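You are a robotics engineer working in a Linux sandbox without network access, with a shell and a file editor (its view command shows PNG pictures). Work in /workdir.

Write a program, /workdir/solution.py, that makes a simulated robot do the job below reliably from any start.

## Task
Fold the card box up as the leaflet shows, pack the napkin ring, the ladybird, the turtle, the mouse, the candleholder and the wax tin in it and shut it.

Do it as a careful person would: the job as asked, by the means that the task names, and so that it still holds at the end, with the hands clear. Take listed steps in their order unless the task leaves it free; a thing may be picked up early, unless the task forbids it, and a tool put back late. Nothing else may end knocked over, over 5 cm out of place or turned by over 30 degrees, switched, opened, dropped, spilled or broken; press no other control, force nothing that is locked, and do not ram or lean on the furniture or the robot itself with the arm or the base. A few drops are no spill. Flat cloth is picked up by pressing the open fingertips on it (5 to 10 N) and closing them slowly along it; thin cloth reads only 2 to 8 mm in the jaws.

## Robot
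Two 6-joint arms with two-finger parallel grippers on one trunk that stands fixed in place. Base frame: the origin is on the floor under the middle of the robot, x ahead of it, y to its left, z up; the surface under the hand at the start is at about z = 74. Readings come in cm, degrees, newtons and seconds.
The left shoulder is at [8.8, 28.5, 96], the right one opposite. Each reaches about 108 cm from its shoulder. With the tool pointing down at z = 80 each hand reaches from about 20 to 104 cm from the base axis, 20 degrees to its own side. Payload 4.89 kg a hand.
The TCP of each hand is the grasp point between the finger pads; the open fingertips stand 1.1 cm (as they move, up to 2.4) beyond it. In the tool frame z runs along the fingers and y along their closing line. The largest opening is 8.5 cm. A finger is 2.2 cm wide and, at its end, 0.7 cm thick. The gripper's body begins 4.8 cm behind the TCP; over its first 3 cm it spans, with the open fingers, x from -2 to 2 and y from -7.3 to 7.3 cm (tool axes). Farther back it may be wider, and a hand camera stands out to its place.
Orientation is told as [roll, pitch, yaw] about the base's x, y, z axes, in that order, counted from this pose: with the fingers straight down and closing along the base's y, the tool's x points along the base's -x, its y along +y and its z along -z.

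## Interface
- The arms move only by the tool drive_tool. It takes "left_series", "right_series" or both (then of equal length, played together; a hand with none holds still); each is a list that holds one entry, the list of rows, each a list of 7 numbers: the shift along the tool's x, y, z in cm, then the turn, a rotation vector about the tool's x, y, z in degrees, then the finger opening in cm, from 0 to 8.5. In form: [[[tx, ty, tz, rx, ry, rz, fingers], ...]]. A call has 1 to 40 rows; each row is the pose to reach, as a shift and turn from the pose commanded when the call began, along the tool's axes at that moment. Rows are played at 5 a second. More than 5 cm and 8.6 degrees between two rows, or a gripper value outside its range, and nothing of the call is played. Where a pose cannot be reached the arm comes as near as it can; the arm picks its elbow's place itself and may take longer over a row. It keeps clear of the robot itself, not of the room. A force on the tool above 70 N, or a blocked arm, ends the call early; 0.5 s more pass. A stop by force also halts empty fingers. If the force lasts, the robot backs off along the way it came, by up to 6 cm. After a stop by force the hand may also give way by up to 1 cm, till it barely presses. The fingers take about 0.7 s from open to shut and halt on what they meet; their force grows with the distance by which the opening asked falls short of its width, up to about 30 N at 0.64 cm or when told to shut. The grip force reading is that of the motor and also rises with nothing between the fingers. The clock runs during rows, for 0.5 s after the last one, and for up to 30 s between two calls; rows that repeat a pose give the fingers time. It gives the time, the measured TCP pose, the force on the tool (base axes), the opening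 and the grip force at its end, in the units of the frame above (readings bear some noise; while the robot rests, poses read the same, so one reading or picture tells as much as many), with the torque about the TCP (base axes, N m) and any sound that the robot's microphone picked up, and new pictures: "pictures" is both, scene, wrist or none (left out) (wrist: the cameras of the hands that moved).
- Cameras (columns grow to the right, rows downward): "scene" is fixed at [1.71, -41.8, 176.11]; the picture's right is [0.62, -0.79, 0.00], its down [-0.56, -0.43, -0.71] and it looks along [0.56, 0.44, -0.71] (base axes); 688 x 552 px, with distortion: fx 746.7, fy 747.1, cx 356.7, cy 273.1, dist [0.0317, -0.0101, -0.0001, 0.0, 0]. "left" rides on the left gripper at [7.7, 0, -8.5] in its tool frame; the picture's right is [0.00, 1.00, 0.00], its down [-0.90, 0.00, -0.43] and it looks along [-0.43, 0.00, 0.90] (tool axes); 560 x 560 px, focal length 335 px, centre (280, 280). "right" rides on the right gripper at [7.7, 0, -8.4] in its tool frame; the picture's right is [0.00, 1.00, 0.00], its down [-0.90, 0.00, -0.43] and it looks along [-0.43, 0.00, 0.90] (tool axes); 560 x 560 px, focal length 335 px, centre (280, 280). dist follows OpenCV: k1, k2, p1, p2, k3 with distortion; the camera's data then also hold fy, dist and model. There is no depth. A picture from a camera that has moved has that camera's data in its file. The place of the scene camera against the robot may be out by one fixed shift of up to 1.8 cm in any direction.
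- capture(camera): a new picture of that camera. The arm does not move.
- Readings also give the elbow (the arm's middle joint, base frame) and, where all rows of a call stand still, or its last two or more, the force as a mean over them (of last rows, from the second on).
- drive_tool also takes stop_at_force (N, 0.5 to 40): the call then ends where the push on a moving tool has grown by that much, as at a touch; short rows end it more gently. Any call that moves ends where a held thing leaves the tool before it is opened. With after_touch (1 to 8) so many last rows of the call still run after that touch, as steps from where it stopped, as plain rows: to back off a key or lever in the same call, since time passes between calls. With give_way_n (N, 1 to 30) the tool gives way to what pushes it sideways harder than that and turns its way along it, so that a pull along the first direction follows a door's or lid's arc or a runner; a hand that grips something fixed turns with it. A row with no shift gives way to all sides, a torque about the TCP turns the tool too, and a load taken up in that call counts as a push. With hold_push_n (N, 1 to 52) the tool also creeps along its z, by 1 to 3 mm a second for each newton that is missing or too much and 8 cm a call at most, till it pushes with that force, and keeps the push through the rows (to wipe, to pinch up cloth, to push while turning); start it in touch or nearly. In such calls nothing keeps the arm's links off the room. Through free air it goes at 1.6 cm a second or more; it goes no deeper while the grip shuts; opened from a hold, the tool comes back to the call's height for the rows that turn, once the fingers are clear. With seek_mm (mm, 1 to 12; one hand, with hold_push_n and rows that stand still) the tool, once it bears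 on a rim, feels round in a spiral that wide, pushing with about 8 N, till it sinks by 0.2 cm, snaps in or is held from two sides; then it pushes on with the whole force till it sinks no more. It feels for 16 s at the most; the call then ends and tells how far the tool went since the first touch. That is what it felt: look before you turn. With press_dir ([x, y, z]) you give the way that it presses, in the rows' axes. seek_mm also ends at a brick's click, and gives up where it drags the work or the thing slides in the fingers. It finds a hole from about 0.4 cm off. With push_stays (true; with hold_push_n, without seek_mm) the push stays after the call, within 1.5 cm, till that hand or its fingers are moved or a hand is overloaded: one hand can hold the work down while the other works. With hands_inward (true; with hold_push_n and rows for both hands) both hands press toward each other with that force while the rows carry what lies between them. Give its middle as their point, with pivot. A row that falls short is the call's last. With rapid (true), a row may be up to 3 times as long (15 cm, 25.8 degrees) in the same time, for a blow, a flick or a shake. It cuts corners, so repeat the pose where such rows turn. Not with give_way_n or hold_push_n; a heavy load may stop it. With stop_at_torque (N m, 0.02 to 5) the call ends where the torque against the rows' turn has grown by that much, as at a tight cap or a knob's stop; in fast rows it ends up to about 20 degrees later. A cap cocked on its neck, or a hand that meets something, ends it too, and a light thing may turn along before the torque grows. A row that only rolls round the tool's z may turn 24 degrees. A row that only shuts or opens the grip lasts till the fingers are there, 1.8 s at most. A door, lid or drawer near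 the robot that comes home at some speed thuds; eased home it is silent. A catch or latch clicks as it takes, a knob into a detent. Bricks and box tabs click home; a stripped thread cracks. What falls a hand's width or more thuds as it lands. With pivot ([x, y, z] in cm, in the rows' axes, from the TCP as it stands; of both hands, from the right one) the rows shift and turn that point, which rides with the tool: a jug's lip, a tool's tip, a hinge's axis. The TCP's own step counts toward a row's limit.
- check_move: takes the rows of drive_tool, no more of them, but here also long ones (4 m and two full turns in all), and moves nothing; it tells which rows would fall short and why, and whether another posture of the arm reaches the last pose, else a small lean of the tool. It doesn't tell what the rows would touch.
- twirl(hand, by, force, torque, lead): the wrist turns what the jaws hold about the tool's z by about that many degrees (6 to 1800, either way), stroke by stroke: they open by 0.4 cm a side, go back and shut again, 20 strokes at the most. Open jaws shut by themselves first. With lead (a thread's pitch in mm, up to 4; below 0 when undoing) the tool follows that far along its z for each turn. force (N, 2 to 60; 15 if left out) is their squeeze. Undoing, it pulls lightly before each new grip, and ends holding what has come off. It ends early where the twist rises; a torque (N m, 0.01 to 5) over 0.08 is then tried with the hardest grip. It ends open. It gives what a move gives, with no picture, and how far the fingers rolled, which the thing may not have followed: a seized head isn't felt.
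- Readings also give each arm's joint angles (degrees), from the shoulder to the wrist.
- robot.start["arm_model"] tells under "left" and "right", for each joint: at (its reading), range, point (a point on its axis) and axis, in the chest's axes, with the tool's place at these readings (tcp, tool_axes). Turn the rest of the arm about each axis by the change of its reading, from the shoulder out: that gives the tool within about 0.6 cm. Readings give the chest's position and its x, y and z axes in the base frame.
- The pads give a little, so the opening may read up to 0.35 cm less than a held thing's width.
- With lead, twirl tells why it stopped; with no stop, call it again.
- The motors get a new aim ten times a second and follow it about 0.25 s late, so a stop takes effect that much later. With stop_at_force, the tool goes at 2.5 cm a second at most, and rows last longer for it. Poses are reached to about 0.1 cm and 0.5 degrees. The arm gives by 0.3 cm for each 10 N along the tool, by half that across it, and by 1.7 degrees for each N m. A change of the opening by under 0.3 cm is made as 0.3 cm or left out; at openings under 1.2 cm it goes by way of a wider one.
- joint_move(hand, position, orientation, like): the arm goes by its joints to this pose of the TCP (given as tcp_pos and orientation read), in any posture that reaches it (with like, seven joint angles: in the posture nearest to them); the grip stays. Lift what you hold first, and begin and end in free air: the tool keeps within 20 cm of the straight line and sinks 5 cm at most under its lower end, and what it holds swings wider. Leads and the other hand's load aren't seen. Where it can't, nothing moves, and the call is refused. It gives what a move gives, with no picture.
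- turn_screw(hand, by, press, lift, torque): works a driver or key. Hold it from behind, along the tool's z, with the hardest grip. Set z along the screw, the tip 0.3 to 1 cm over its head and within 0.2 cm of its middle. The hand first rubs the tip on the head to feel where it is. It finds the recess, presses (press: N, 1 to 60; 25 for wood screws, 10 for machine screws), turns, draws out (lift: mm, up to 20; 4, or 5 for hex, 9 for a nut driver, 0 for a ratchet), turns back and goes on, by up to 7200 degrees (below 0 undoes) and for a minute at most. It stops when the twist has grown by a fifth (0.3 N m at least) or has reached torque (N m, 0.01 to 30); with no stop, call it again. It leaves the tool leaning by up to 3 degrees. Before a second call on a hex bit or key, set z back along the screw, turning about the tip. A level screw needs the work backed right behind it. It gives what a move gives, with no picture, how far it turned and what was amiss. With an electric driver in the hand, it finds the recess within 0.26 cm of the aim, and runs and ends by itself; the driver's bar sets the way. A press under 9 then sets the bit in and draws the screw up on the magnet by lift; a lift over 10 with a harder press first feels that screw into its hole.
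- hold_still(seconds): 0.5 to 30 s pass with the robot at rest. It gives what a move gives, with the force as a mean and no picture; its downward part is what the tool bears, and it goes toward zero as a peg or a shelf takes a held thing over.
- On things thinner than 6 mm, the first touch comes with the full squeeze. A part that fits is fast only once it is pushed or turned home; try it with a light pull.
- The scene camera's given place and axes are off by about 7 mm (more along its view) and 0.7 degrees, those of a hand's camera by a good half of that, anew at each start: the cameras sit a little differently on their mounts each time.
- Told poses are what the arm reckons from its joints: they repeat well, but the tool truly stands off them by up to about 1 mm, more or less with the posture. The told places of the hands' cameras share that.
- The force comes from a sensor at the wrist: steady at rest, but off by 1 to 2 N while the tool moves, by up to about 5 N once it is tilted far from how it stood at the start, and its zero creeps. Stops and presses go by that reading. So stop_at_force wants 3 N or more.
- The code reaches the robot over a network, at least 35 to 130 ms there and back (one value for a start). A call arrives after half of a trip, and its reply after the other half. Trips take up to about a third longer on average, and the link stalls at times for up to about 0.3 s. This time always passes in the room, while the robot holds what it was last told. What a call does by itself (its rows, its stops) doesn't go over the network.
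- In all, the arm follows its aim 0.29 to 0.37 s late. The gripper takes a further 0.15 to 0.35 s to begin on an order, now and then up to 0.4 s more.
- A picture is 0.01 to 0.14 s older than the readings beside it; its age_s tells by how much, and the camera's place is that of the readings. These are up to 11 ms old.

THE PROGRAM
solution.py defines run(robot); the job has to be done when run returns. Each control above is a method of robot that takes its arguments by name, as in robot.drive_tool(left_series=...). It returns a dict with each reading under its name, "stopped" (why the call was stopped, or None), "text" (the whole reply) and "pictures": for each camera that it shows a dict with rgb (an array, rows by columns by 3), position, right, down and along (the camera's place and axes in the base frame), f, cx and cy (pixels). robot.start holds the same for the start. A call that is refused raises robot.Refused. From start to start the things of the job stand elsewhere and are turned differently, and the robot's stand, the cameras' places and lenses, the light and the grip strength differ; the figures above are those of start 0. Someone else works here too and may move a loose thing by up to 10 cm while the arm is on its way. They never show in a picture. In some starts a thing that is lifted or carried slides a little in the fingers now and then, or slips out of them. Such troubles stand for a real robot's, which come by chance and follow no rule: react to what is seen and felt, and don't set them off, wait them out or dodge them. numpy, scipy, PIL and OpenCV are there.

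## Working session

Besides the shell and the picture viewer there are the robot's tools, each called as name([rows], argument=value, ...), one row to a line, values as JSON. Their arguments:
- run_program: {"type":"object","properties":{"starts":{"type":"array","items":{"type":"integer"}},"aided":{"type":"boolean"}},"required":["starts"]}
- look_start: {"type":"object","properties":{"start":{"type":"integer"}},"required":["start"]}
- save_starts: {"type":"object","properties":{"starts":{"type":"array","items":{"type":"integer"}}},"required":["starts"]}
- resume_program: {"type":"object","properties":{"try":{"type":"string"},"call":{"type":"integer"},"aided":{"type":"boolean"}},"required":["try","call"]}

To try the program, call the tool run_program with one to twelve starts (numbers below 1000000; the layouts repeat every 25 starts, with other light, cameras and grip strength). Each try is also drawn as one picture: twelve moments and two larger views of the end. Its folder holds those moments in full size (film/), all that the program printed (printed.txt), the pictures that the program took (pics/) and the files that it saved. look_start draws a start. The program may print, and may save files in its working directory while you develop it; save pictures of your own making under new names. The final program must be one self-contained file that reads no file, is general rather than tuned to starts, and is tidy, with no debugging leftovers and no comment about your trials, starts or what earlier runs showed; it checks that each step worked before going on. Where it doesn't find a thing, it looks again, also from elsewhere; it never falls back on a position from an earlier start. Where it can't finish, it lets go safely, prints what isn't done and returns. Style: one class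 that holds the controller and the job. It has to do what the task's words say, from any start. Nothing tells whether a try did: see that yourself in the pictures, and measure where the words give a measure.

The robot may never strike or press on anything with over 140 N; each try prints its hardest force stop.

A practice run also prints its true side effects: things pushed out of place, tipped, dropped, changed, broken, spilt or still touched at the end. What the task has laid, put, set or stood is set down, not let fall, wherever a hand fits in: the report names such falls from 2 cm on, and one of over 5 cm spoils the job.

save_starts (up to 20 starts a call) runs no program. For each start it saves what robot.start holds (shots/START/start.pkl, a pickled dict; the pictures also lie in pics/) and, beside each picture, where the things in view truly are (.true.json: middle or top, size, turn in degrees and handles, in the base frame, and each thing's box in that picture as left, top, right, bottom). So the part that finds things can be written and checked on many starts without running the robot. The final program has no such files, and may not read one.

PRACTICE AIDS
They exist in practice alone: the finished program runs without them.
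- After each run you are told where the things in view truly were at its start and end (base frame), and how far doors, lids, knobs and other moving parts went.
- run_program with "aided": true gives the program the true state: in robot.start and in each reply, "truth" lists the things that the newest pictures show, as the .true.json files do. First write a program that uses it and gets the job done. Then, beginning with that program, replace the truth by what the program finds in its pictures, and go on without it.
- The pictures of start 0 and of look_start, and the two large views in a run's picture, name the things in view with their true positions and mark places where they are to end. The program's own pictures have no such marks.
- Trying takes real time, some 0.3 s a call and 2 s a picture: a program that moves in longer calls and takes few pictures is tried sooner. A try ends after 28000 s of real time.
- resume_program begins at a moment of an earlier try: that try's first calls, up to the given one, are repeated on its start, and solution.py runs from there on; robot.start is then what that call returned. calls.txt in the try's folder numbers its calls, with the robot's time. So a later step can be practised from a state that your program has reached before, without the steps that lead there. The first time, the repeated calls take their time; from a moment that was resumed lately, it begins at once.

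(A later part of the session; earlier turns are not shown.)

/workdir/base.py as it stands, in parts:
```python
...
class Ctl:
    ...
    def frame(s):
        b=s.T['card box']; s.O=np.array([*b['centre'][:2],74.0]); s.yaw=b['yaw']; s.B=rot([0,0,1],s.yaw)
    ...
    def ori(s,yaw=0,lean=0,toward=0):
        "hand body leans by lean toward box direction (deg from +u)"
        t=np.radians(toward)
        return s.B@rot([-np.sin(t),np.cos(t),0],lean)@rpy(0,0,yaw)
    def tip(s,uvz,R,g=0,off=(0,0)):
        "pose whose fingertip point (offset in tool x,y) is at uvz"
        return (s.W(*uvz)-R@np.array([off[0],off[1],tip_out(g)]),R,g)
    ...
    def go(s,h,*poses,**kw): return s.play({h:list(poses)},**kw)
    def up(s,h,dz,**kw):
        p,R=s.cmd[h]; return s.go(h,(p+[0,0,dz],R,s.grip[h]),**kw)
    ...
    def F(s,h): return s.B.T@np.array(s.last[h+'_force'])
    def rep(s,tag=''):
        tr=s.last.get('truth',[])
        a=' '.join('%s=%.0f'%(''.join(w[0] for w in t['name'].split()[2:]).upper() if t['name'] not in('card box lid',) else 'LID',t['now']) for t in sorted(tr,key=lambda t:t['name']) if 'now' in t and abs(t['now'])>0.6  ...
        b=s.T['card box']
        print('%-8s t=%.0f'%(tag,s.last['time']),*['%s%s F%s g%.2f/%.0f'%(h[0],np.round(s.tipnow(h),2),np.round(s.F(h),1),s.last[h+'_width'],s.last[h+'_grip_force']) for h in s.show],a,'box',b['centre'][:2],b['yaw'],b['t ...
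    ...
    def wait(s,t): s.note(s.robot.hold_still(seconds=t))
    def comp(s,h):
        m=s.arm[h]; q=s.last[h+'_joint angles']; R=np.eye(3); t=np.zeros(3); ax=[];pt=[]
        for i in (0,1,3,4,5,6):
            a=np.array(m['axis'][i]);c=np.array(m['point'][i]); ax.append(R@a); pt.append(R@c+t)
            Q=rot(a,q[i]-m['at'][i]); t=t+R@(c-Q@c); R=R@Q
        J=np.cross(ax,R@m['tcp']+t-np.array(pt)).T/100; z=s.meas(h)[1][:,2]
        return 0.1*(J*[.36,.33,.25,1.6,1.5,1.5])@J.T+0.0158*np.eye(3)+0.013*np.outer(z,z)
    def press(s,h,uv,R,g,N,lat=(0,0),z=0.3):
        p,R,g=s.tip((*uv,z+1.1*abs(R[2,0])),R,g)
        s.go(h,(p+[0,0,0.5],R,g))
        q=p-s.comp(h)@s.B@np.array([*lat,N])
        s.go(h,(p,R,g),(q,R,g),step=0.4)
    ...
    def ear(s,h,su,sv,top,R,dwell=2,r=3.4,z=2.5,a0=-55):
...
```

```bash
cd /workdir && wc -l base.py solution.py && cat solution.py
```

```text
  165 base.py
  181 solution.py
  346 total
import numpy as np, cv2, pickle, time
from scipy.spatial.transform import Rotation as Rot, Slerp
_LOG=open('log.txt','w')
def print(*a):
    _LOG.write(' '.join(str(x) for x in a)+'\n'); _LOG.flush()
np.set_printoptions(suppress=True,linewidth=200)
R0=np.diag([-1.,1.,-1.])
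H=('left','right')
def rpy(r,p,y): return Rot.from_euler('xyz',[r,p,y],degrees=True).as_matrix()@R0
def rot(ax,a):
    ax=np.array(ax,float); return Rot.from_rotvec(ax/np.linalg.norm(ax)*a,degrees=True).as_matrix()
def tip_out(g):
    return np.interp(g,[0,2,4,6,7.5,8.5],[2.42,2.38,2.2,1.86,1.46,1.1])
class Ctl:
    def __init__(s,robot):
        s.robot=robot; s.last=robot.start; s.arm=pickle.load(open('/workdir/shots/3/start.pkl','rb'))['arm_model'] if 'arm_model' not in robot.start else robot.start['arm_model']; s.show=H
        s.cmd={}
        for h in H: s.sync(h)
        s.grip={h:float(np.clip(s.last[h+'_width'],0,8.5)) for h in H}
        s.T={}; s.mute=[]; s.data=[]
        s.note(robot.start)
    def keep(s,h,g):
        p,R=s.meas(h); s.cmd[h]=(p-s.comp(h)@np.array(s.last[h+"_force"]),R); s.grip[h]=g
    def note(s,r):
        s.last=r
        for t in r.get('truth',[]): s.T[t['name']]=t
    def meas(s,h): return (np.array(s.last[h+'_tcp_pos'],float),rpy(*s.last[h+'_orientation']))
    def sync(s,h): s.cmd[h]=s.meas(h)
    def frame(s):
        b=s.T['card box']; s.O=np.array([*b['centre'][:2],74.0]); s.yaw=b['yaw']; s.B=rot([0,0,1],s.yaw)
    def W(s,u,v,z): return s.O+s.B@np.array([u,v,z],float)
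    def ori(s,yaw=0,lean=0,toward=0):
        "hand body leans by lean toward box direction (deg from +u)"
        t=np.radians(toward)
        return s.B@rot([-np.sin(t),np.cos(t),0],lean)@rpy(0,0,yaw)
    def tip(s,uvz,R,g=0,off=(0,0)):
        "pose whose fingertip point (offset in tool x,y) is at uvz"
        return (s.W(*uvz)-R@np.array([off[0],off[1],tip_out(g)]),R,g)
    def play(s,paths,pics='none',step=4.0,turn=8.0,**kw):
        "paths: hand -> list of (p,R,g); same length for both"
        hs=list(paths); n=len(paths[hs[0]]); dense={h:[] for h in hs}
        prev={h:(*s.cmd[h],s.grip[h]) for h in hs}
        for i in range(n):
            m=1
            for h in hs:
                p0,Ra,_=prev[h];p,R,g=paths[h][i]
                m=max(m,np.ceil(np.linalg.norm(p-p0)/step-1e-6),np.ceil(np.degrees(Rot.from_matrix(Ra.T@R).magnitude())/turn-1e-6))
            m=int(m)
            for h in hs:
                p0,Ra,g0=prev[h];p,R,g=paths[h][i];rv=Rot.from_matrix(Ra.T@R).as_rotvec()
                for k in range(1,m+1):
                    f=k/m; dense[h].append((p0+(p-p0)*f,Ra@Rot.from_rotvec(rv*f).as_matrix(),g0+(g-g0)*f))
                prev[h]=paths[h][i]
        N=len(dense[hs[0]])
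        for a in range(0,N,40):
            args={}
            for h in hs:
                p0,Rc=s.cmd[h]
                args[h+'_series']=[[[*map(float,Rc.T@(p-p0)),*map(float,Rot.from_matrix(Rc.T@R).as_rotvec(degrees=True)),float(np.clip(g,0,8.5))] for p,R,g in dense[h][a:a+40]]]
            r=s.robot.drive_tool(**args,pictures=pics if a+40>=N else 'none',**kw); s.note(r)
            for h in hs:
                p,R,g=dense[h][a:a+40][-1]; s.cmd[h]=(p,R); s.grip[h]=g
                pm,Rm=s.meas(h)
                if not r['stopped'] and not kw: s.data.append((h,p,R,pm,Rm,r[h+'_force'],r[h+'_torque'],r[h+'_joint angles'])); pickle.dump(s.data,open('data.pkl','wb'))
                if r['stopped'] or 'hold_push_n' in kw or np.linalg.norm(pm-p)>1.2+0.05*np.linalg.norm(r[h+'_force']):
                    if not r['stopped'] and 'hold_push_n' not in kw: print('SHORT',h,np.round(pm-p,2), r['text'][:200] if not r['text'].startswith('time') else r['text'][-200:])
                    s.sync(h)
            if r['stopped']:
                if 'left the tool' in r['stopped']: return s.play({h:paths[h][-1:] for h in hs},pics,step,turn,**kw)
                if 'stop_at_force' not in kw: print('STOP',r['stopped'])
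                break
        return r
    def go(s,h,*poses,**kw): return s.play({h:list(poses)},**kw)
    def up(s,h,dz,**kw):
        p,R=s.cmd[h]; return s.go(h,(p+[0,0,dz],R,s.grip[h]),**kw)
    def tipnow(s,h):
        p,R=s.meas(h); return s.B.T@(p+R[:,2]*tip_out(s.last[h+'_width'])-s.O)
    def F(s,h): return s.B.T@np.array(s.last[h+'_force'])
    def rep(s,tag=''):
        tr=s.last.get('truth',[])
        a=' '.join('%s=%.0f'%(''.join(w[0] for w in t['name'].split()[2:]).upper() if t['name'] not in('card box lid',) else 'LID',t['now']) for t in sorted(tr,key=lambda t:t['name']) if 'now' in t and abs(t['now'])>0.6 and not any(w in t['name'] for w in s.mute))
        b=s.T['card box']
        print('%-8s t=%.0f'%(tag,s.last['time']),*['%s%s F%s g%.2f/%.0f'%(h[0],np.round(s.tipnow(h),2),np.round(s.F(h),1),s.last[h+'_width'],s.last[h+'_grip_force']) for h in s.show],a,'box',b['centre'][:2],b['yaw'],b['tilt'] or '', *[l for l in s.last['text'].split('\n') if not l.startswith(('time','left','right','chest','truth'))])
    def hold(s,h,n=15,rows=4):
        p,R=s.cmd[h]
        r=s.go(h,*[(p,R,s.grip[h])]*rows,hold_push_n=n,push_stays=True,press_dir=[float(x) for x in R.T@[0,0,-1.]])
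        return r
    def wait(s,t): s.note(s.robot.hold_still(seconds=t))
    def comp(s,h):
        m=s.arm[h]; q=s.last[h+'_joint angles']; R=np.eye(3); t=np.zeros(3); ax=[];pt=[]
        for i in (0,1,3,4,5,6):
            a=np.array(m['axis'][i]);c=np.array(m['point'][i]); ax.append(R@a); pt.append(R@c+t)
            Q=rot(a,q[i]-m['at'][i]); t=t+R@(c-Q@c); R=R@Q
        J=np.cross(ax,R@m['tcp']+t-np.array(pt)).T/100; z=s.meas(h)[1][:,2]
        return 0.1*(J*[.36,.33,.25,1.6,1.5,1.5])@J.T+0.0158*np.eye(3)+0.013*np.outer(z,z)
    def press(s,h,uv,R,g,N,lat=(0,0),z=0.3):
        p,R,g=s.tip((*uv,z+1.1*abs(R[2,0])),R,g)
        s.go(h,(p+[0,0,0.5],R,g))
        q=p-s.comp(h)@s.B@np.array([*lat,N])
        s.go(h,(p,R,g),(q,R,g),step=0.4)
    def force(s,h,Fd):
        p,R=s.cmd[h]; e=np.array(s.last[h+'_force'])-s.B@np.array(Fd,float)
        q=p+s.comp(h)@e
        s.go(h,(q,R,s.grip[h]),(q,R,s.grip[h]))
    def flap(s,h,c0,out,L,yaw,top,F=15,lean=2,dwell=4):
        c0=np.array(c0,float); out=np.array(out,float)
        R=s.ori(yaw,lean,np.degrees(np.arctan2(-out[1],-out[0]))); inn=R.T@s.B@np.r_[-out,0]
        off=(0,0.65*np.sign(inn[1]))
        T=lambda r,z:s.tip((*(c0+out*r),z),R,0,off)
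        push=lambda: s.F(h)[:2]@out
        s.go(h,T(L+0.9,7),T(L+0.9,0.8))
        Fd=s.B@np.r_[out*F,5]; d=-s.comp(h)@Fd
        sh=lambda P,d:(P[0]+d,*P[1:])
        s.go(h,T(L+0.8,-0.1),T(L+0.2,-0.1),sh(T(L-0.2,0),d),step=0.3)
        for i in range(6):
            e=np.array(s.last[h+'_force'])-Fd; eb=s.B.T@e
            if abs(push()-F)<2.5 and -3<eb[2]<4: break
            eb=np.r_[out*(eb[:2]@out),eb[2]]; dd=s.comp(h)@s.B@eb; d=d+dd
            s.go(h,sh(T(L-0.2,0),d),sh(T(L-0.2,0),d))
        s.rep('push %d'%i)
        d=d+s.comp(h)@[0,0,s.F(h)[2]]; z=0; d0=d.copy()
        for z1 in np.linspace(0,L*0.72,6)[1:]:
            s.go(h,*[sh(T(np.sqrt(L*L-x*x)-0.2,x),d) for x in np.linspace(z,z1,7)[1:]]); z=z1
            if push()<2: s.rep('POP'); return False
            d=d-s.B@np.r_[out,0]*np.clip((F-push())/30,-0.05,0.1)
        pre=0.2-(s.B.T@d)[:2]@out
        s.rep('lift')
        def arc(a):
            A=np.radians(a); rr=L-np.interp(a,[100,125],[0.4,0.9]); pp=pre*np.interp(a,[50,80],[1,0])
            if a<90: return T(L*np.cos(A)+0.15*np.sin(A)-pp,0.15+L*np.sin(A)-0.15*np.cos(A)-np.interp(a,[46,65],[0.05,0.4]))
            return T(rr*np.cos(A)+0.15*np.sin(A),0.15+rr*np.sin(A)-0.15*np.cos(A))
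        s.go(h,*[arc(a) for a in np.arange(49,top,4)],arc(top)); s.rep('top')
        if dwell: s.wait(dwell); s.rep('dwell')
        if top>90: s.go(h,*[arc(a) for a in np.linspace(top,80,6)],T(2,L+3))
        else: s.go(h,T(L+0.2,3.5),T(L+1.2,2),step=1)
        s.rep('rel')
    def ear(s,h,su,sv,top,R,dwell=2,r=3.4,z=2.5,a0=-55):
        hinge=np.array([su*9.15,sv*8.32]); Rb=s.B.T@R
        def P(a,z=z):
            A=np.radians(a); e=np.array([-su*np.sin(A),sv*np.cos(A)]); n=np.array([su*np.cos(A),sv*np.sin(A)])
            nx,ny,nz=np.abs(Rb.T@np.r_[n,0]); sup=max(1.1*nx+0.65*ny,0.75*nx+1.3*ny)
            return s.tip((*(hinge+r*e+(0.15+sup)*n),z),R)
        s.go(h,P(a0,8),P(a0))
        s.go(h,*[P(a) for a in np.linspace(a0,top,20)],*[P(top)]*int(dwell*5+1)); s.rep('top')
        s.go(h,*[P(a) for a in np.linspace(top,65,6)],P(65,8)); s.rep('rel')
    def front2(s,h):
        R=s.ori(0,2,90)
        def T(v,z,g=0): return s.tip((0,v-8.65,z),R,g,(0,g/2+0.65))
        s.go(h,T(-11.3,0.15),step=1); x=-10.6
        for i in range(8):
            s.go(h,T(x,0.15),step=0.3)
            if -s.F(h)[1]>4: break
            x+=0.2
        dx=x+10.5; s.rep('find %.2f'%dx)
        def E(el,drop,r=9.6): return (-r*np.cos(np.radians(el))-0.62+dx,max(0.1,0.15+r*np.sin(np.radians(el))-drop),0)
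        for P in (E(20,1.6,9.75),E(30,1.6,9.65),E(40,1.8,9.6),E(52,2.1),E(65,2.3),(-2.2,7.3,0),(0,7.8,1.5),(2,7.6,3),(3.3,6.8,4.6),(4.2,5.2,4.6)):
            s.go(h,T(*P),step=0.4); s.rep('up')
            if P[0]>1 and -s.F(h)[1]<1 and s.F(h)[2]<1: return
        S=lambda z,g,vo=-8.85:s.tip((0,vo+g/2,z),s.ori(0),g)
        s.go(h,S(4,4.2,-9.2),S(3.2,3.9),step=0.4); s.rep('down')
        s.go(h,S(2.2,3.5),step=0.3); s.rep('down')
        s.go(h,*[S(z,g) for z,g in zip(np.linspace(2.2,1.5,8),np.linspace(3.3,1.6,8))]); s.rep('close')
        p,R,_=S(1.3,1.0); s.go(h,(p,R,1.2),*[(p,R,0)]*6); s.rep('shut')
        s.go(h,*[(p,R,3)]*3); s.rep('open')
        s.go(h,S(8,3,-9.8)); s.rep('up')
def run(robot):
    c=Ctl(robot); c.frame(); c.show=['left']; c.grip={'left':0,'right':4}
    Rr=c.ori(90,35,-90)
    c.up('right',3); c.press('right',(-2,-2),Rr,4,33,(-5,0)); c.frame()
    c.flap('left',(9.15,2.5),(1,0),4.8,-90,165)
    c.up('right',3); c.press('right',(0,-5),Rr,4,15,(0,0)); c.frame()
    c.ear('left',1,1,160,c.ori(0),3)
    c.ear('left',-1,1,160,c.ori(0),3)
    c.go('left',c.tip((0,14,12),c.ori(0),4))
    c.up('right',8); c.go('right',c.tip((0,-16,12),c.ori(0)))
    c.press('left',(0,4),c.ori(-90,20,90),2,33,(0,-5)); c.frame(); c.show=['right']; c.mute=['back']
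    c.ear('right',-1,-1,140,c.ori(0))
    c.ear('right',1,-1,140,c.ori(0))
    c.flap('right',(0,-13.7),(0,-1),5.2,0,58,14,dwell=0); c.frame()
    c.front2('right')
    c.go('right',c.tip((-4,-14,16),c.ori(0),8.5),pics='wrist'); c.rep('end')
```

resume_program(try="029_start3", call=16, aided=true)

```text
start 3: the program ran to its end; ended at 186 s after 65 calls; force stops 0; side effects: order box is still touched; picture: runs/030_start3/film.png
truly, at the start (base frame, cm): card box middle [75.4, 12.0, 74.1], turned -6.0 degrees; napkin ring middle [67.6, -29.0, 75.0], turned 23.0 degrees; card box inside top [75.4, 12.2, 74.3], turned -6.0 degrees; ladybird middle [64.8, -10.8, 74.9], turned -47.0 degrees; turtle middle [84.8, -27.3, 74.9], turned -127.0 degrees; mouse middle [85.8, -11.8, 75.0], turned 107.0 degrees; candleholder middle [74.7, -22.2, 75.0], turned 144.0 degrees; wax tin middle [73.8, -13.3, 74.9], turned -23.0 degrees; card box left side middle [63.9, 13.1, 74.1], turned to 0.0 degrees (shut 90.0, open 0.0); card box left back ear middle [65.0, 24.1, 74.1], turned to 0.0 degrees (shut 90.0, open 0.0); card box left front ear middle [62.8, 1.9, 74.1], turned to -0.0 degrees (shut 90.0, open 0.0); card box left lid wing middle [67.0, 34.9, 74.1], turned to 0.0 degrees (shut 90.0, open 0.0); card box back wall middle [76.5, 23.0, 74.1], turned to -0.0 degrees (shut 90.0, open 0.0); card box lid middle [77.5, 33.5, 74.1], turned to 0.0 degrees (shut 90.0, open 0.0); card box front wall middle [74.3, 1.0, 74.1], turned to -0.0 degrees (shut 90.0, open 0.0); card box wall top middle [74.1, -1.7, 74.1], turned to -0.0 degrees (shut 90.0, open 0.0)
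truly, at the end (base frame, cm): card box middle [75.4, 12.1, 74.1], turned -6.0 degrees; napkin ring middle [67.6, -29.0, 75.0], turned 23.0 degrees; card box inside top [75.4, 12.3, 74.3], turned -6.0 degrees; ladybird middle [64.8, -10.8, 74.9], turned -47.0 degrees; turtle middle [84.8, -27.3, 74.9], turned -127.0 degrees; mouse middle [85.8, -11.8, 75.0], turned 107.0 degrees; candleholder middle [74.7, -22.2, 75.0], turned 144.0 degrees; wax tin middle [73.8, -13.3, 74.9], turned -23.0 degrees; card box back wall middle [76.7, 23.1, 74.2], turned to 0.4 degrees (shut 90.0, open 0.0); card box left back ear middle [69.9, 21.2, 76.6], turned to 89.2 degrees (shut 90.0, open 0.0); card box left side middle [66.3, 13.2, 76.6], turned to 88.8 degrees (shut 90.0, open 0.0); card box inner wall middle [74.3, 2.6, 79.9], turned to 37.7 degrees (shut 90.0, open 0.0); card box right side middle [86.7, 10.8, 75.2], turned to 26.0 degrees (shut 90.0, open 0.0); card box right back ear middle [87.9, 21.8, 75.2], turned to -0.1 degrees (shut 90.0, open 0.0); card box wall top middle [74.1, 0.6, 78.2], turned to 55.7 degrees (shut 90.0, open 0.0); card box left front ear middle [68.2, 4.4, 76.6], turned to 86.2 degrees (shut 90.0, open 0.0)
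truly, parts that move: card box left side turns from 90 (shut) to 0 (open) degrees: 0 at the start, 0 to 155.1 on the way, 88.8 at the end; card box left back ear turns from 90 (shut) to 0 (open) degrees: 0 at the start, -59.8 to 156.9 on the way, 89.2 at the end; card box left front ear turns from 90 (shut) to 0 (open) degrees: -0 at the start, -59.9 to 135.4 on the way, 86.2 at the end; card box left lid wing turns from 90 (shut) to 0 (open) degrees: 0 at the start, 0 to 0 on the way, 0 at the end; card box back wall turns from 90 (shut) to 0 (open) degrees: -0 at the start, -0 to 0.4 on the way, 0.4 at the end; card box lid turns from 90 (shut) to 0 (open) degrees: 0 at the start, 0 to 0 on the way, 0 at the end; card box front wall turns from 90 (shut) to 0 (open) degrees: -0 at the start, -0.1 to 92.7 on the way, 50.7 at the end; card box wall top turns from 90 (shut) to 0 (open) degrees: -0 at the start, -0 to 99.2 on the way, 55.7 at the end
```

```bash
cd /workdir && ./L 300 | sed 's/box \[[^]]*\]//'
```

```text
/workdir/runs/030_start3
push 0   t=48 l[14.48  2.51  0.09] F[16.4  1.7  7.3] g0.00/32 LFE=-30 LS=89  -6.0 
lift     t=58 l[12.62  2.59  3.74] F[9.8 2.3 4.3] g0.00/32 LFE=-30 LS=89 RS=51  -6.0 
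top      t=64 l[6.08 2.52 1.31] F[ 0.3 -0.6  0.3] g0.00/32 LFE=-30 LS=89 RS=29  -6.0 
dwell    t=69 l[6.08 2.52 1.31] F[ 0.3 -0.4  0. ] g0.00/32 LFE=-30 LS=89 RS=29  -6.0 
rel      t=71 l[11.72  2.55  7.74] F[-0.4 -0.3 -0.6] g0.00/32 LFE=-30 LS=89 RS=29  -6.0 
top      t=87 l[6.63 5.62 2.42] F[-0.3 -0.6 -0.5] g0.00/32 LFE=-30 LS=89 RS=26  -6.0 
rel      t=89 l[ 6.76 11.29  7.94] F[ 0.2 -0.5 -0.5] g0.00/33 LFE=-30 LS=89  -6.0 
top      t=99 l[-6.62  5.63  2.41] F[ 0.3 -0.1  0.1] g0.00/32 LBE=157 LFE=-30 LS=83  -6.0 
rel      t=101 l[-6.81 11.3   7.9 ] F[ 0.  -0.1 -0.6] g0.00/33 LBE=89 LFE=-29 LS=82  -6.0 
top      t=122 r[-5.78 -6.69  2.53] F[0.2 0.  0.9] g0.00/36 LFE=135 LS=86 RS=26  -6.0 
rel      t=124 r[ -6.83 -11.24   8.  ] F[ 0.6 -1.  -1.2] g0.00/36 LFE=75 LS=84 RS=26  -6.0 
SHORT right [-0.38 -0.14  5.53] cm and 0.0 degrees)
right joints allow a turn about the tool's z of: [150.0, -200.0]
chest position: [-0.05, -0.01, 96.01]
chest axes: [[1.0, 0.0, 0.0009], [0.0, 1.0, 0.0002], [-0.0009, -0.0002, 1.0]]
top      t=133 r[ 5.75 -6.7   2.47] F[-0.5 -0.3 -0.1] g0.00/36 LS=84 RS=26  -6.0 
rel      t=135 r[  6.71 -11.13   8.01] F[-0.7 -0.3 -0.3] g0.00/36 LS=84 RS=26  -6.0 
push 1   t=140 r[ -0.12 -19.05   0.01] F[  0.6 -13.5   6. ] g0.00/36 LFE=75 LS=84 RS=26  -6.0 
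lift     t=150 r[ -0.14 -16.95   4.03] F[ 0.7 -8.1  4.5] g0.00/36 IW=15 LFE=75 LS=84 RS=26 WT=38  -6.0 
top      t=151 r[ -0.09 -16.43   4.44] F[-1.7 -7.3  4.7] g0.00/36 IW=15 LFE=75 LS=84 RS=26 WT=45  -6.0 
rel      t=153 r[ -0.08 -20.61   2.  ] F[-0.3  0.5  0.1] g0.00/36 FW=1 LS=84 RS=26 WT=18  -6.0 
find 0.10 t=156 r[ -0.04 -19.75   0.21] F[-0.1 -4.7  0.7] g0.00/36 IW=1 LFE=75 LS=84 RS=26 WT=19  -6.0 
up       t=158 r[ -0.01 -18.98   2.02] F[ 1.8 -3.   0.1] g0.00/36 FW=4 IW=5 LFE=75 LS=84 RS=26 WT=30  -6.0 
up       t=160 r[ -0.08 -18.13   3.36] F[ 1.5 -2.4 -0.7] g0.00/36 FW=10 IW=7 LFE=75 LS=84 RS=26 WT=34  -7.0 
up       t=161 r[ -0.05 -17.11   4.48] F[-1.  -2.9 -0.9] g0.00/36 FW=16 IW=9 LFE=75 LS=84 RS=26 WT=39  -6.0 
up       t=163 r[ -0.07 -15.63   5.67] F[-0.7 -2.4  0.2] g0.00/36 FW=25 IW=10 LFE=75 LS=84 RS=26 WT=43  -6.0 
up       t=165 r[ -0.02 -13.83   6.61] F[-0.2 -2.6  0.6] g0.00/36 FW=35 IW=11 LFE=76 LS=83 RS=26 WT=47  -6.0 
up       t=167 r[ -0.02 -11.45   7.34] F[ 1.8 -2.   1.1] g0.00/36 FW=51 IW=10 LFE=79 LS=80 RS=26 WT=49  -6.0 
up       t=168 r[ -0.02 -10.01   7.92] F[ 0.3 -2.6  1.3] g1.53/0 FW=72 IW=8 LFE=85 LS=80 RS=26 WT=43  -6.0 
up       t=170 r[-0.05 -8.74  7.71] F[ 0.4 -1.8  0.4] g2.99/0 FW=87 IW=7 LFE=91 LS=80 RS=26 WT=41  -6.0 
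up       t=171 r[-0.03 -8.14  7.04] F[ 0.7 -0.9  4. ] g4.62/0 FW=93 IW=8 LFE=105 LS=80 RS=26 WT=48  -6.0 
up       t=173 r[-0.01 -7.11  5.57] F[0.1 1.1 6.2] g4.73/1 FW=92 IW=13 LFE=107 LS=84 RS=26 WT=68  -6.0 
down     t=175 r[-0.01 -6.81  3.67] F[-1.9 -2.9  9. ] g4.11/4 FW=91 IW=14 LFE=91 LS=90 RS=26 WT=99  -6.0 
down     t=176 r[ 0.04 -7.04  2.8 ] F[-1.8 -4.6 11.7] g3.77/6 FW=91 IW=37 LFE=90 LS=90 WT=99  -6.0 
close    t=178 r[ 0.04 -7.75  2.15] F[ 0.3  2.3 11.4] g2.04/17 FW=90 IW=60 LFE=90 LS=90 WT=98  -6.0 
shut     t=181 r[ 0.06 -7.86  2.15] F[-0.3  6.4 13.6] g1.90/42 FW=89 IW=68 LFE=90 LS=90 WT=92  -6.0 
open     t=183 r[ 0.08 -7.81  2.31] F[2.8 1.9 2. ] g3.09/1 FW=88 IW=62 LFE=90 LS=90 WT=86  -6.0 
up       t=184 r[ 0.01 -8.2   8.  ] F[ 0.  -0.3 -0.8] g3.03/0 FW=51 IW=38 LFE=86 LS=89 RS=26 WT=56  -6.0 
end      t=186 r[ -4.05 -13.92  16.03] F[-0.3 -0.6 -0.8] g8.53/0 IW=38 LFE=86 LS=89 RS=26 WT=56  -6.0 
```

View /workdir/runs/030_start3/film.png

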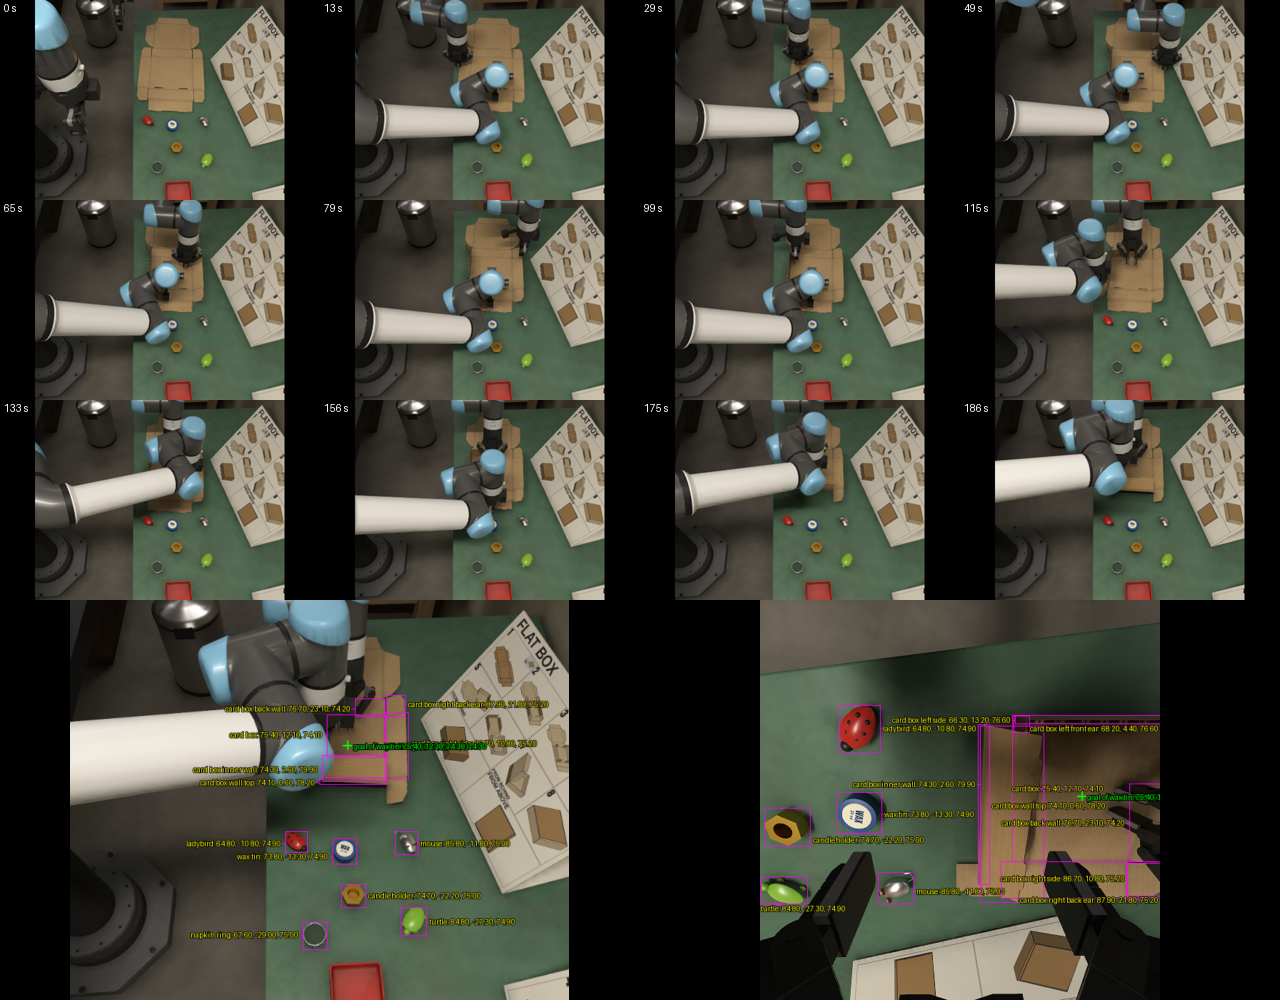

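```bash
cd /workdir
cat >> base.py <<'E'
    def lift(s,h,c0,out,L,yaw,top=48,F=15,lean=2):
        c0=np.array(c0,float); out=np.array(out,float)
        R=s.ori(yaw,lean,np.degrees(np.arctan2(-out[1],-out[0]))); inn=R.T@s.B@np.r_[-out,0]
        off=(0,0.65*np.sign(inn[1]))
        V=lambda r,z:s.B@np.r_[out*r,z]
        T=lambda r,z:s.tip((*(c0+out*r),z),R,0,off)
        FF=lambda:np.array([s.F(h)[:2]@out,s.F(h)[2]])
        s.go(h,T(L+0.9,7),T(L+0.9,0.8))
        C=s.comp(h); d=-C@V(F,5)
        sh=lambda P,d:(P[0]+d,*P[1:])
        s.go(h,T(L+0.8,-0.1),T(L+0.2,-0.1),sh(T(L-0.2,0),d),step=0.3)
        for i in range(6):
            e=FF()-[F,5]
            if abs(e[0])<2.5 and -3<e[1]<4: break
            d=d+C@V(*e)
            s.go(h,sh(T(L-0.2,0),d),sh(T(L-0.2,0),d))
        s.rep('push %d'%i)
        p0=s.cmd[h][0]+C@V(*FF()); dr=0
        def P(a):
            A=np.radians(a); er=np.array([np.cos(A),np.sin(A)]); et=np.array([np.sin(A),-np.cos(A)])
            f=F*er+min(a/3,5)*et
            return (p0+V(*((L+dr)*er+0.15*et-[L,-0.15]))-C@V(*f),R,0)
        s.go(h,P(0)); a0=0
        for a in (8,16,26,37,top):
            s.go(h,*[P(x) for x in np.linspace(a0,a,7)[1:]]); a0=a
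            A=np.radians(a); fr=FF()@[np.cos(A),np.sin(A)]; ft=FF()@[np.sin(A),-np.cos(A)]
            s.rep('l%d %.0f %.0f'%(a,fr,ft))
            if fr<3: break
            dr+=np.clip((fr-F)/30,-0.1,0.05)
        s.go(h,T(L+0.2,L*0.72),T(L+1.6,2),step=1)
        s.rep('rel')
        return a
    def crease(s,h,c0,out,L,yaw,top,dwell=4,a0=20):
        c0=np.array(c0,float); out=np.array(out,float); R=s.ori(yaw)
        T=lambda r,z:s.tip((*(c0+out*r),z),R)
        def arc(a):
            A=np.radians(a); er=np.array([np.cos(A),np.sin(A)]); et=np.array([np.sin(A),-np.cos(A)])
            e=np.array([0,0.15])+L*er+0.15*et
            if a<=90: return T(e[0]+1.2-np.interp(a,[20,60],[0.3,0.2]),max(0.15,e[1]-np.interp(a,[20,60],[1.5,1.9])))
            rr=L-np.interp(a,[90,130],[1.9,0.9])
            sup=max(0,(0.75*et[0]-1.0*et[1]))
            q=np.array([0,0.15])+rr*er+(0.15+sup-0.15)*et
            return T(q[0]+0.45,q[1])
        s.go(h,T(L+1.9,2),T(L+1.9,0.15),step=2)
        for b0,b1 in ((a0,40),(40,60),(60,90),(90,130),(130,top)):
            s.go(h,*[arc(a) for a in np.arange(b0,b1,4)],arc(b1),step=0.5); s.rep('c%d'%b1)
        s.wait(dwell); s.rep('dwell')
        s.go(h,*[arc(a) for a in np.linspace(top,80,6)],T(2.5,L+3)); s.rep('rel')
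    def front3(s,h):
        R=s.ori(0,2,90)
        def T(v,z,g=0): return s.tip((0,v-8.65,z),R,g,(0,g/2+0.65))
        s.go(h,T(-11.3,0.15),step=1); x=-10.6
        for i in range(8):
            s.go(h,T(x,0.15),step=0.3)
            if -s.F(h)[1]>4: break
            x+=0.2
        dx=x+10.5; s.rep('find %.2f'%dx)
        def E(el,drop,r=9.6): return (-r*np.cos(np.radians(el))-0.62+dx,max(0.1,0.15+r*np.sin(np.radians(el))-drop),0)
        s.go(h,*[T(*P) for P in (E(20,1.6,9.75),E(30,1.6,9.65),E(40,1.8,9.6),E(52,2.1),E(65,2.3))],step=0.5); s.rep('up')
        for P in ((-2.2,7.3,0),(0,7.8,1.5),(2,7.6,3),(3.3,6.8,4.6),(4.2,5.2,4.6)):
            s.go(h,T(*P),step=0.4); s.rep('up')
    def roll(s,h):
        R=s.ori(0); C=s.comp(h)
        def S(a,fz,rr=4.0,vo=-8.85):
            A=np.radians(a); vi=-7.96+rr*np.cos(A)+0.15*np.sin(A); z=4.97-rr*np.sin(A)+0.15*np.cos(A); g=vi-vo
            p,_,g=s.tip((0,vo+g/2,z),R,g); return (p-C@[0,0,fz],R,g)
        for a,fz,vo in ((10,7,-9.3),(25,9,-9.0),(40,9,-8.85),(52,8,-8.85),(62,6,-8.85),(70,2,-8.85)):
            s.go(h,S(a,fz,vo=vo),step=0.3); s.rep('roll%d'%a)
        for g,z in ((1.8,1.3),(1.3,1.5),(0,1.6)):
            p,_,_=s.tip((0,-8.3,z),R,1.2); s.go(h,*[(p,R,g)]*4); s.rep('shut')
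        s.go(h,*[(p,R,3)]*3); s.rep('open')
        s.go(h,s.tip((0,-8.3,8),R,3)); s.rep('up')
E
cat base.py > solution.py; cat >> solution.py <<'E'
def run(robot):
    c=Ctl(robot); c.frame(); c.show=['left']; c.grip={'left':0,'right':4}
    Rr=c.ori(90,35,-90)
    c.up('right',3); c.press('right',(-2,-2),Rr,4,33,(-5,0)); c.frame()
    c.lift('left',(9.15,2.5),(1,0),4.8,-90); c.frame()
    c.crease('left',(9.15,2.5),(1,0),4.8,-90,165)
    c.up('right',3); c.press('right',(0,-5),Rr,4,15,(0,0)); c.frame()
    c.ear('left',1,1,160,c.ori(0),3,z=1.0)
    c.ear('left',-1,1,160,c.ori(0),3,z=1.0)
    c.go('left',c.tip((0,14,12),c.ori(0),4))
    c.up('right',8); c.go('right',c.tip((0,-16,12),c.ori(0)))
    c.press('left',(0,5),c.ori(-90,20,90),2,33,(0,-5)); c.frame(); c.show=['right']; c.mute=['back']
    c.ear('right',-1,-1,155,c.ori(0),3,z=1.0)
    c.ear('right',1,-1,155,c.ori(0),3,z=1.0)
    c.lift('right',(0,-13.7),(0,-1),5.2,0,55,14); c.frame()
    c.front3('right'); c.roll('right')
    c.go('right',c.tip((-4,-14,16),c.ori(0),8.5),pics='wrist'); c.rep('end')
E
```

```text
(no output)
```

resume_program(try="029_start3", call=16, aided=true)

```text
start 3: the program ran to its end; ended at 203 s after 76 calls; force stops 0; side effects: order box is still touched; picture: runs/031_start3/film.png
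truly, at the start (base frame, cm): card box middle [75.4, 12.0, 74.1], turned -6.0 degrees; napkin ring middle [67.6, -29.0, 75.0], turned 23.0 degrees; card box inside top [75.4, 12.2, 74.3], turned -6.0 degrees; ladybird middle [64.8, -10.8, 74.9], turned -47.0 degrees; turtle middle [84.8, -27.3, 74.9], turned -127.0 degrees; mouse middle [85.8, -11.8, 75.0], turned 107.0 degrees; candleholder middle [74.7, -22.2, 75.0], turned 144.0 degrees; wax tin middle [73.8, -13.3, 74.9], turned -23.0 degrees; card box left side middle [63.9, 13.1, 74.1], turned to 0.0 degrees (shut 90.0, open 0.0); card box left back ear middle [65.0, 24.1, 74.1], turned to 0.0 degrees (shut 90.0, open 0.0); card box left front ear middle [62.8, 1.9, 74.1], turned to -0.0 degrees (shut 90.0, open 0.0); card box left lid wing middle [67.0, 34.9, 74.1], turned to 0.0 degrees (shut 90.0, open 0.0); card box back wall middle [76.5, 23.0, 74.1], turned to -0.0 degrees (shut 90.0, open 0.0); card box lid middle [77.5, 33.5, 74.1], turned to 0.0 degrees (shut 90.0, open 0.0); card box front wall middle [74.3, 1.0, 74.1], turned to -0.0 degrees (shut 90.0, open 0.0); card box wall top middle [74.1, -1.7, 74.1], turned to -0.0 degrees (shut 90.0, open 0.0)
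truly, at the end (base frame, cm): card box middle [75.2, 11.9, 74.1], turned -5.0 degrees; napkin ring middle [67.6, -29.0, 75.0], turned 23.0 degrees; card box inside top [75.3, 12.1, 74.3], turned -5.0 degrees; ladybird middle [64.8, -10.8, 74.9], turned -47.0 degrees; turtle middle [84.8, -27.3, 74.9], turned -127.0 degrees; mouse middle [85.8, -11.8, 75.0], turned 107.0 degrees; candleholder middle [74.7, -22.2, 75.0], turned 144.0 degrees; wax tin middle [73.8, -13.3, 74.9], turned -23.0 degrees; card box back wall middle [76.2, 22.9, 74.1], turned to 0.0 degrees (shut 90.0, open 0.0); card box right back ear middle [82.4, 19.4, 76.5], turned to 94.4 degrees (shut 90.0, open 0.0); card box left back ear middle [69.6, 20.9, 76.5], turned to 86.2 degrees (shut 90.0, open 0.0); card box right side middle [84.4, 11.1, 76.6], turned to 90.0 degrees (shut 90.0, open 0.0); card box left side middle [66.1, 12.7, 76.6], turned to 90.4 degrees (shut 90.0, open 0.0); card box wall top middle [74.5, 3.6, 79.0], turned to 79.6 degrees (shut 90.0, open 0.0); card box inner wall middle [74.6, 3.9, 76.7], turned to 99.4 degrees (shut 90.0, open 0.0); card box front wall middle [74.5, 3.2, 76.6], turned to 89.5 degrees (shut 90.0, open 0.0)
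truly, parts that move: card box left side turns from 90 (shut) to 0 (open) degrees: 0 at the start, 0 to 90.4 on the way, 90.4 at the end; card box left back ear turns from 90 (shut) to 0 (open) degrees: 0 at the start, -29.5 to 152.1 on the way, 86.2 at the end; card box left front ear turns from 90 (shut) to 0 (open) degrees: -0 at the start, -29.5 to 153.5 on the way, 89.6 at the end; card box left lid wing turns from 90 (shut) to 0 (open) degrees: 0 at the start, 0 to 0 on the way, 0 at the end; card box back wall turns from 90 (shut) to 0 (open) degrees: -0 at the start, -0 to 1 on the way, 0 at the end; card box lid turns from 90 (shut) to 0 (open) degrees: 0 at the start, -0.2 to 0 on the way, -0.2 at the end; card box front wall turns from 90 (shut) to 0 (open) degrees: -0 at the start, -0.1 to 90.5 on the way, 89.5 at the end; card box wall top turns from 90 (shut) to 0 (open) degrees: -0 at the start, -0 to 98.4 on the way, 79.6 at the end
```

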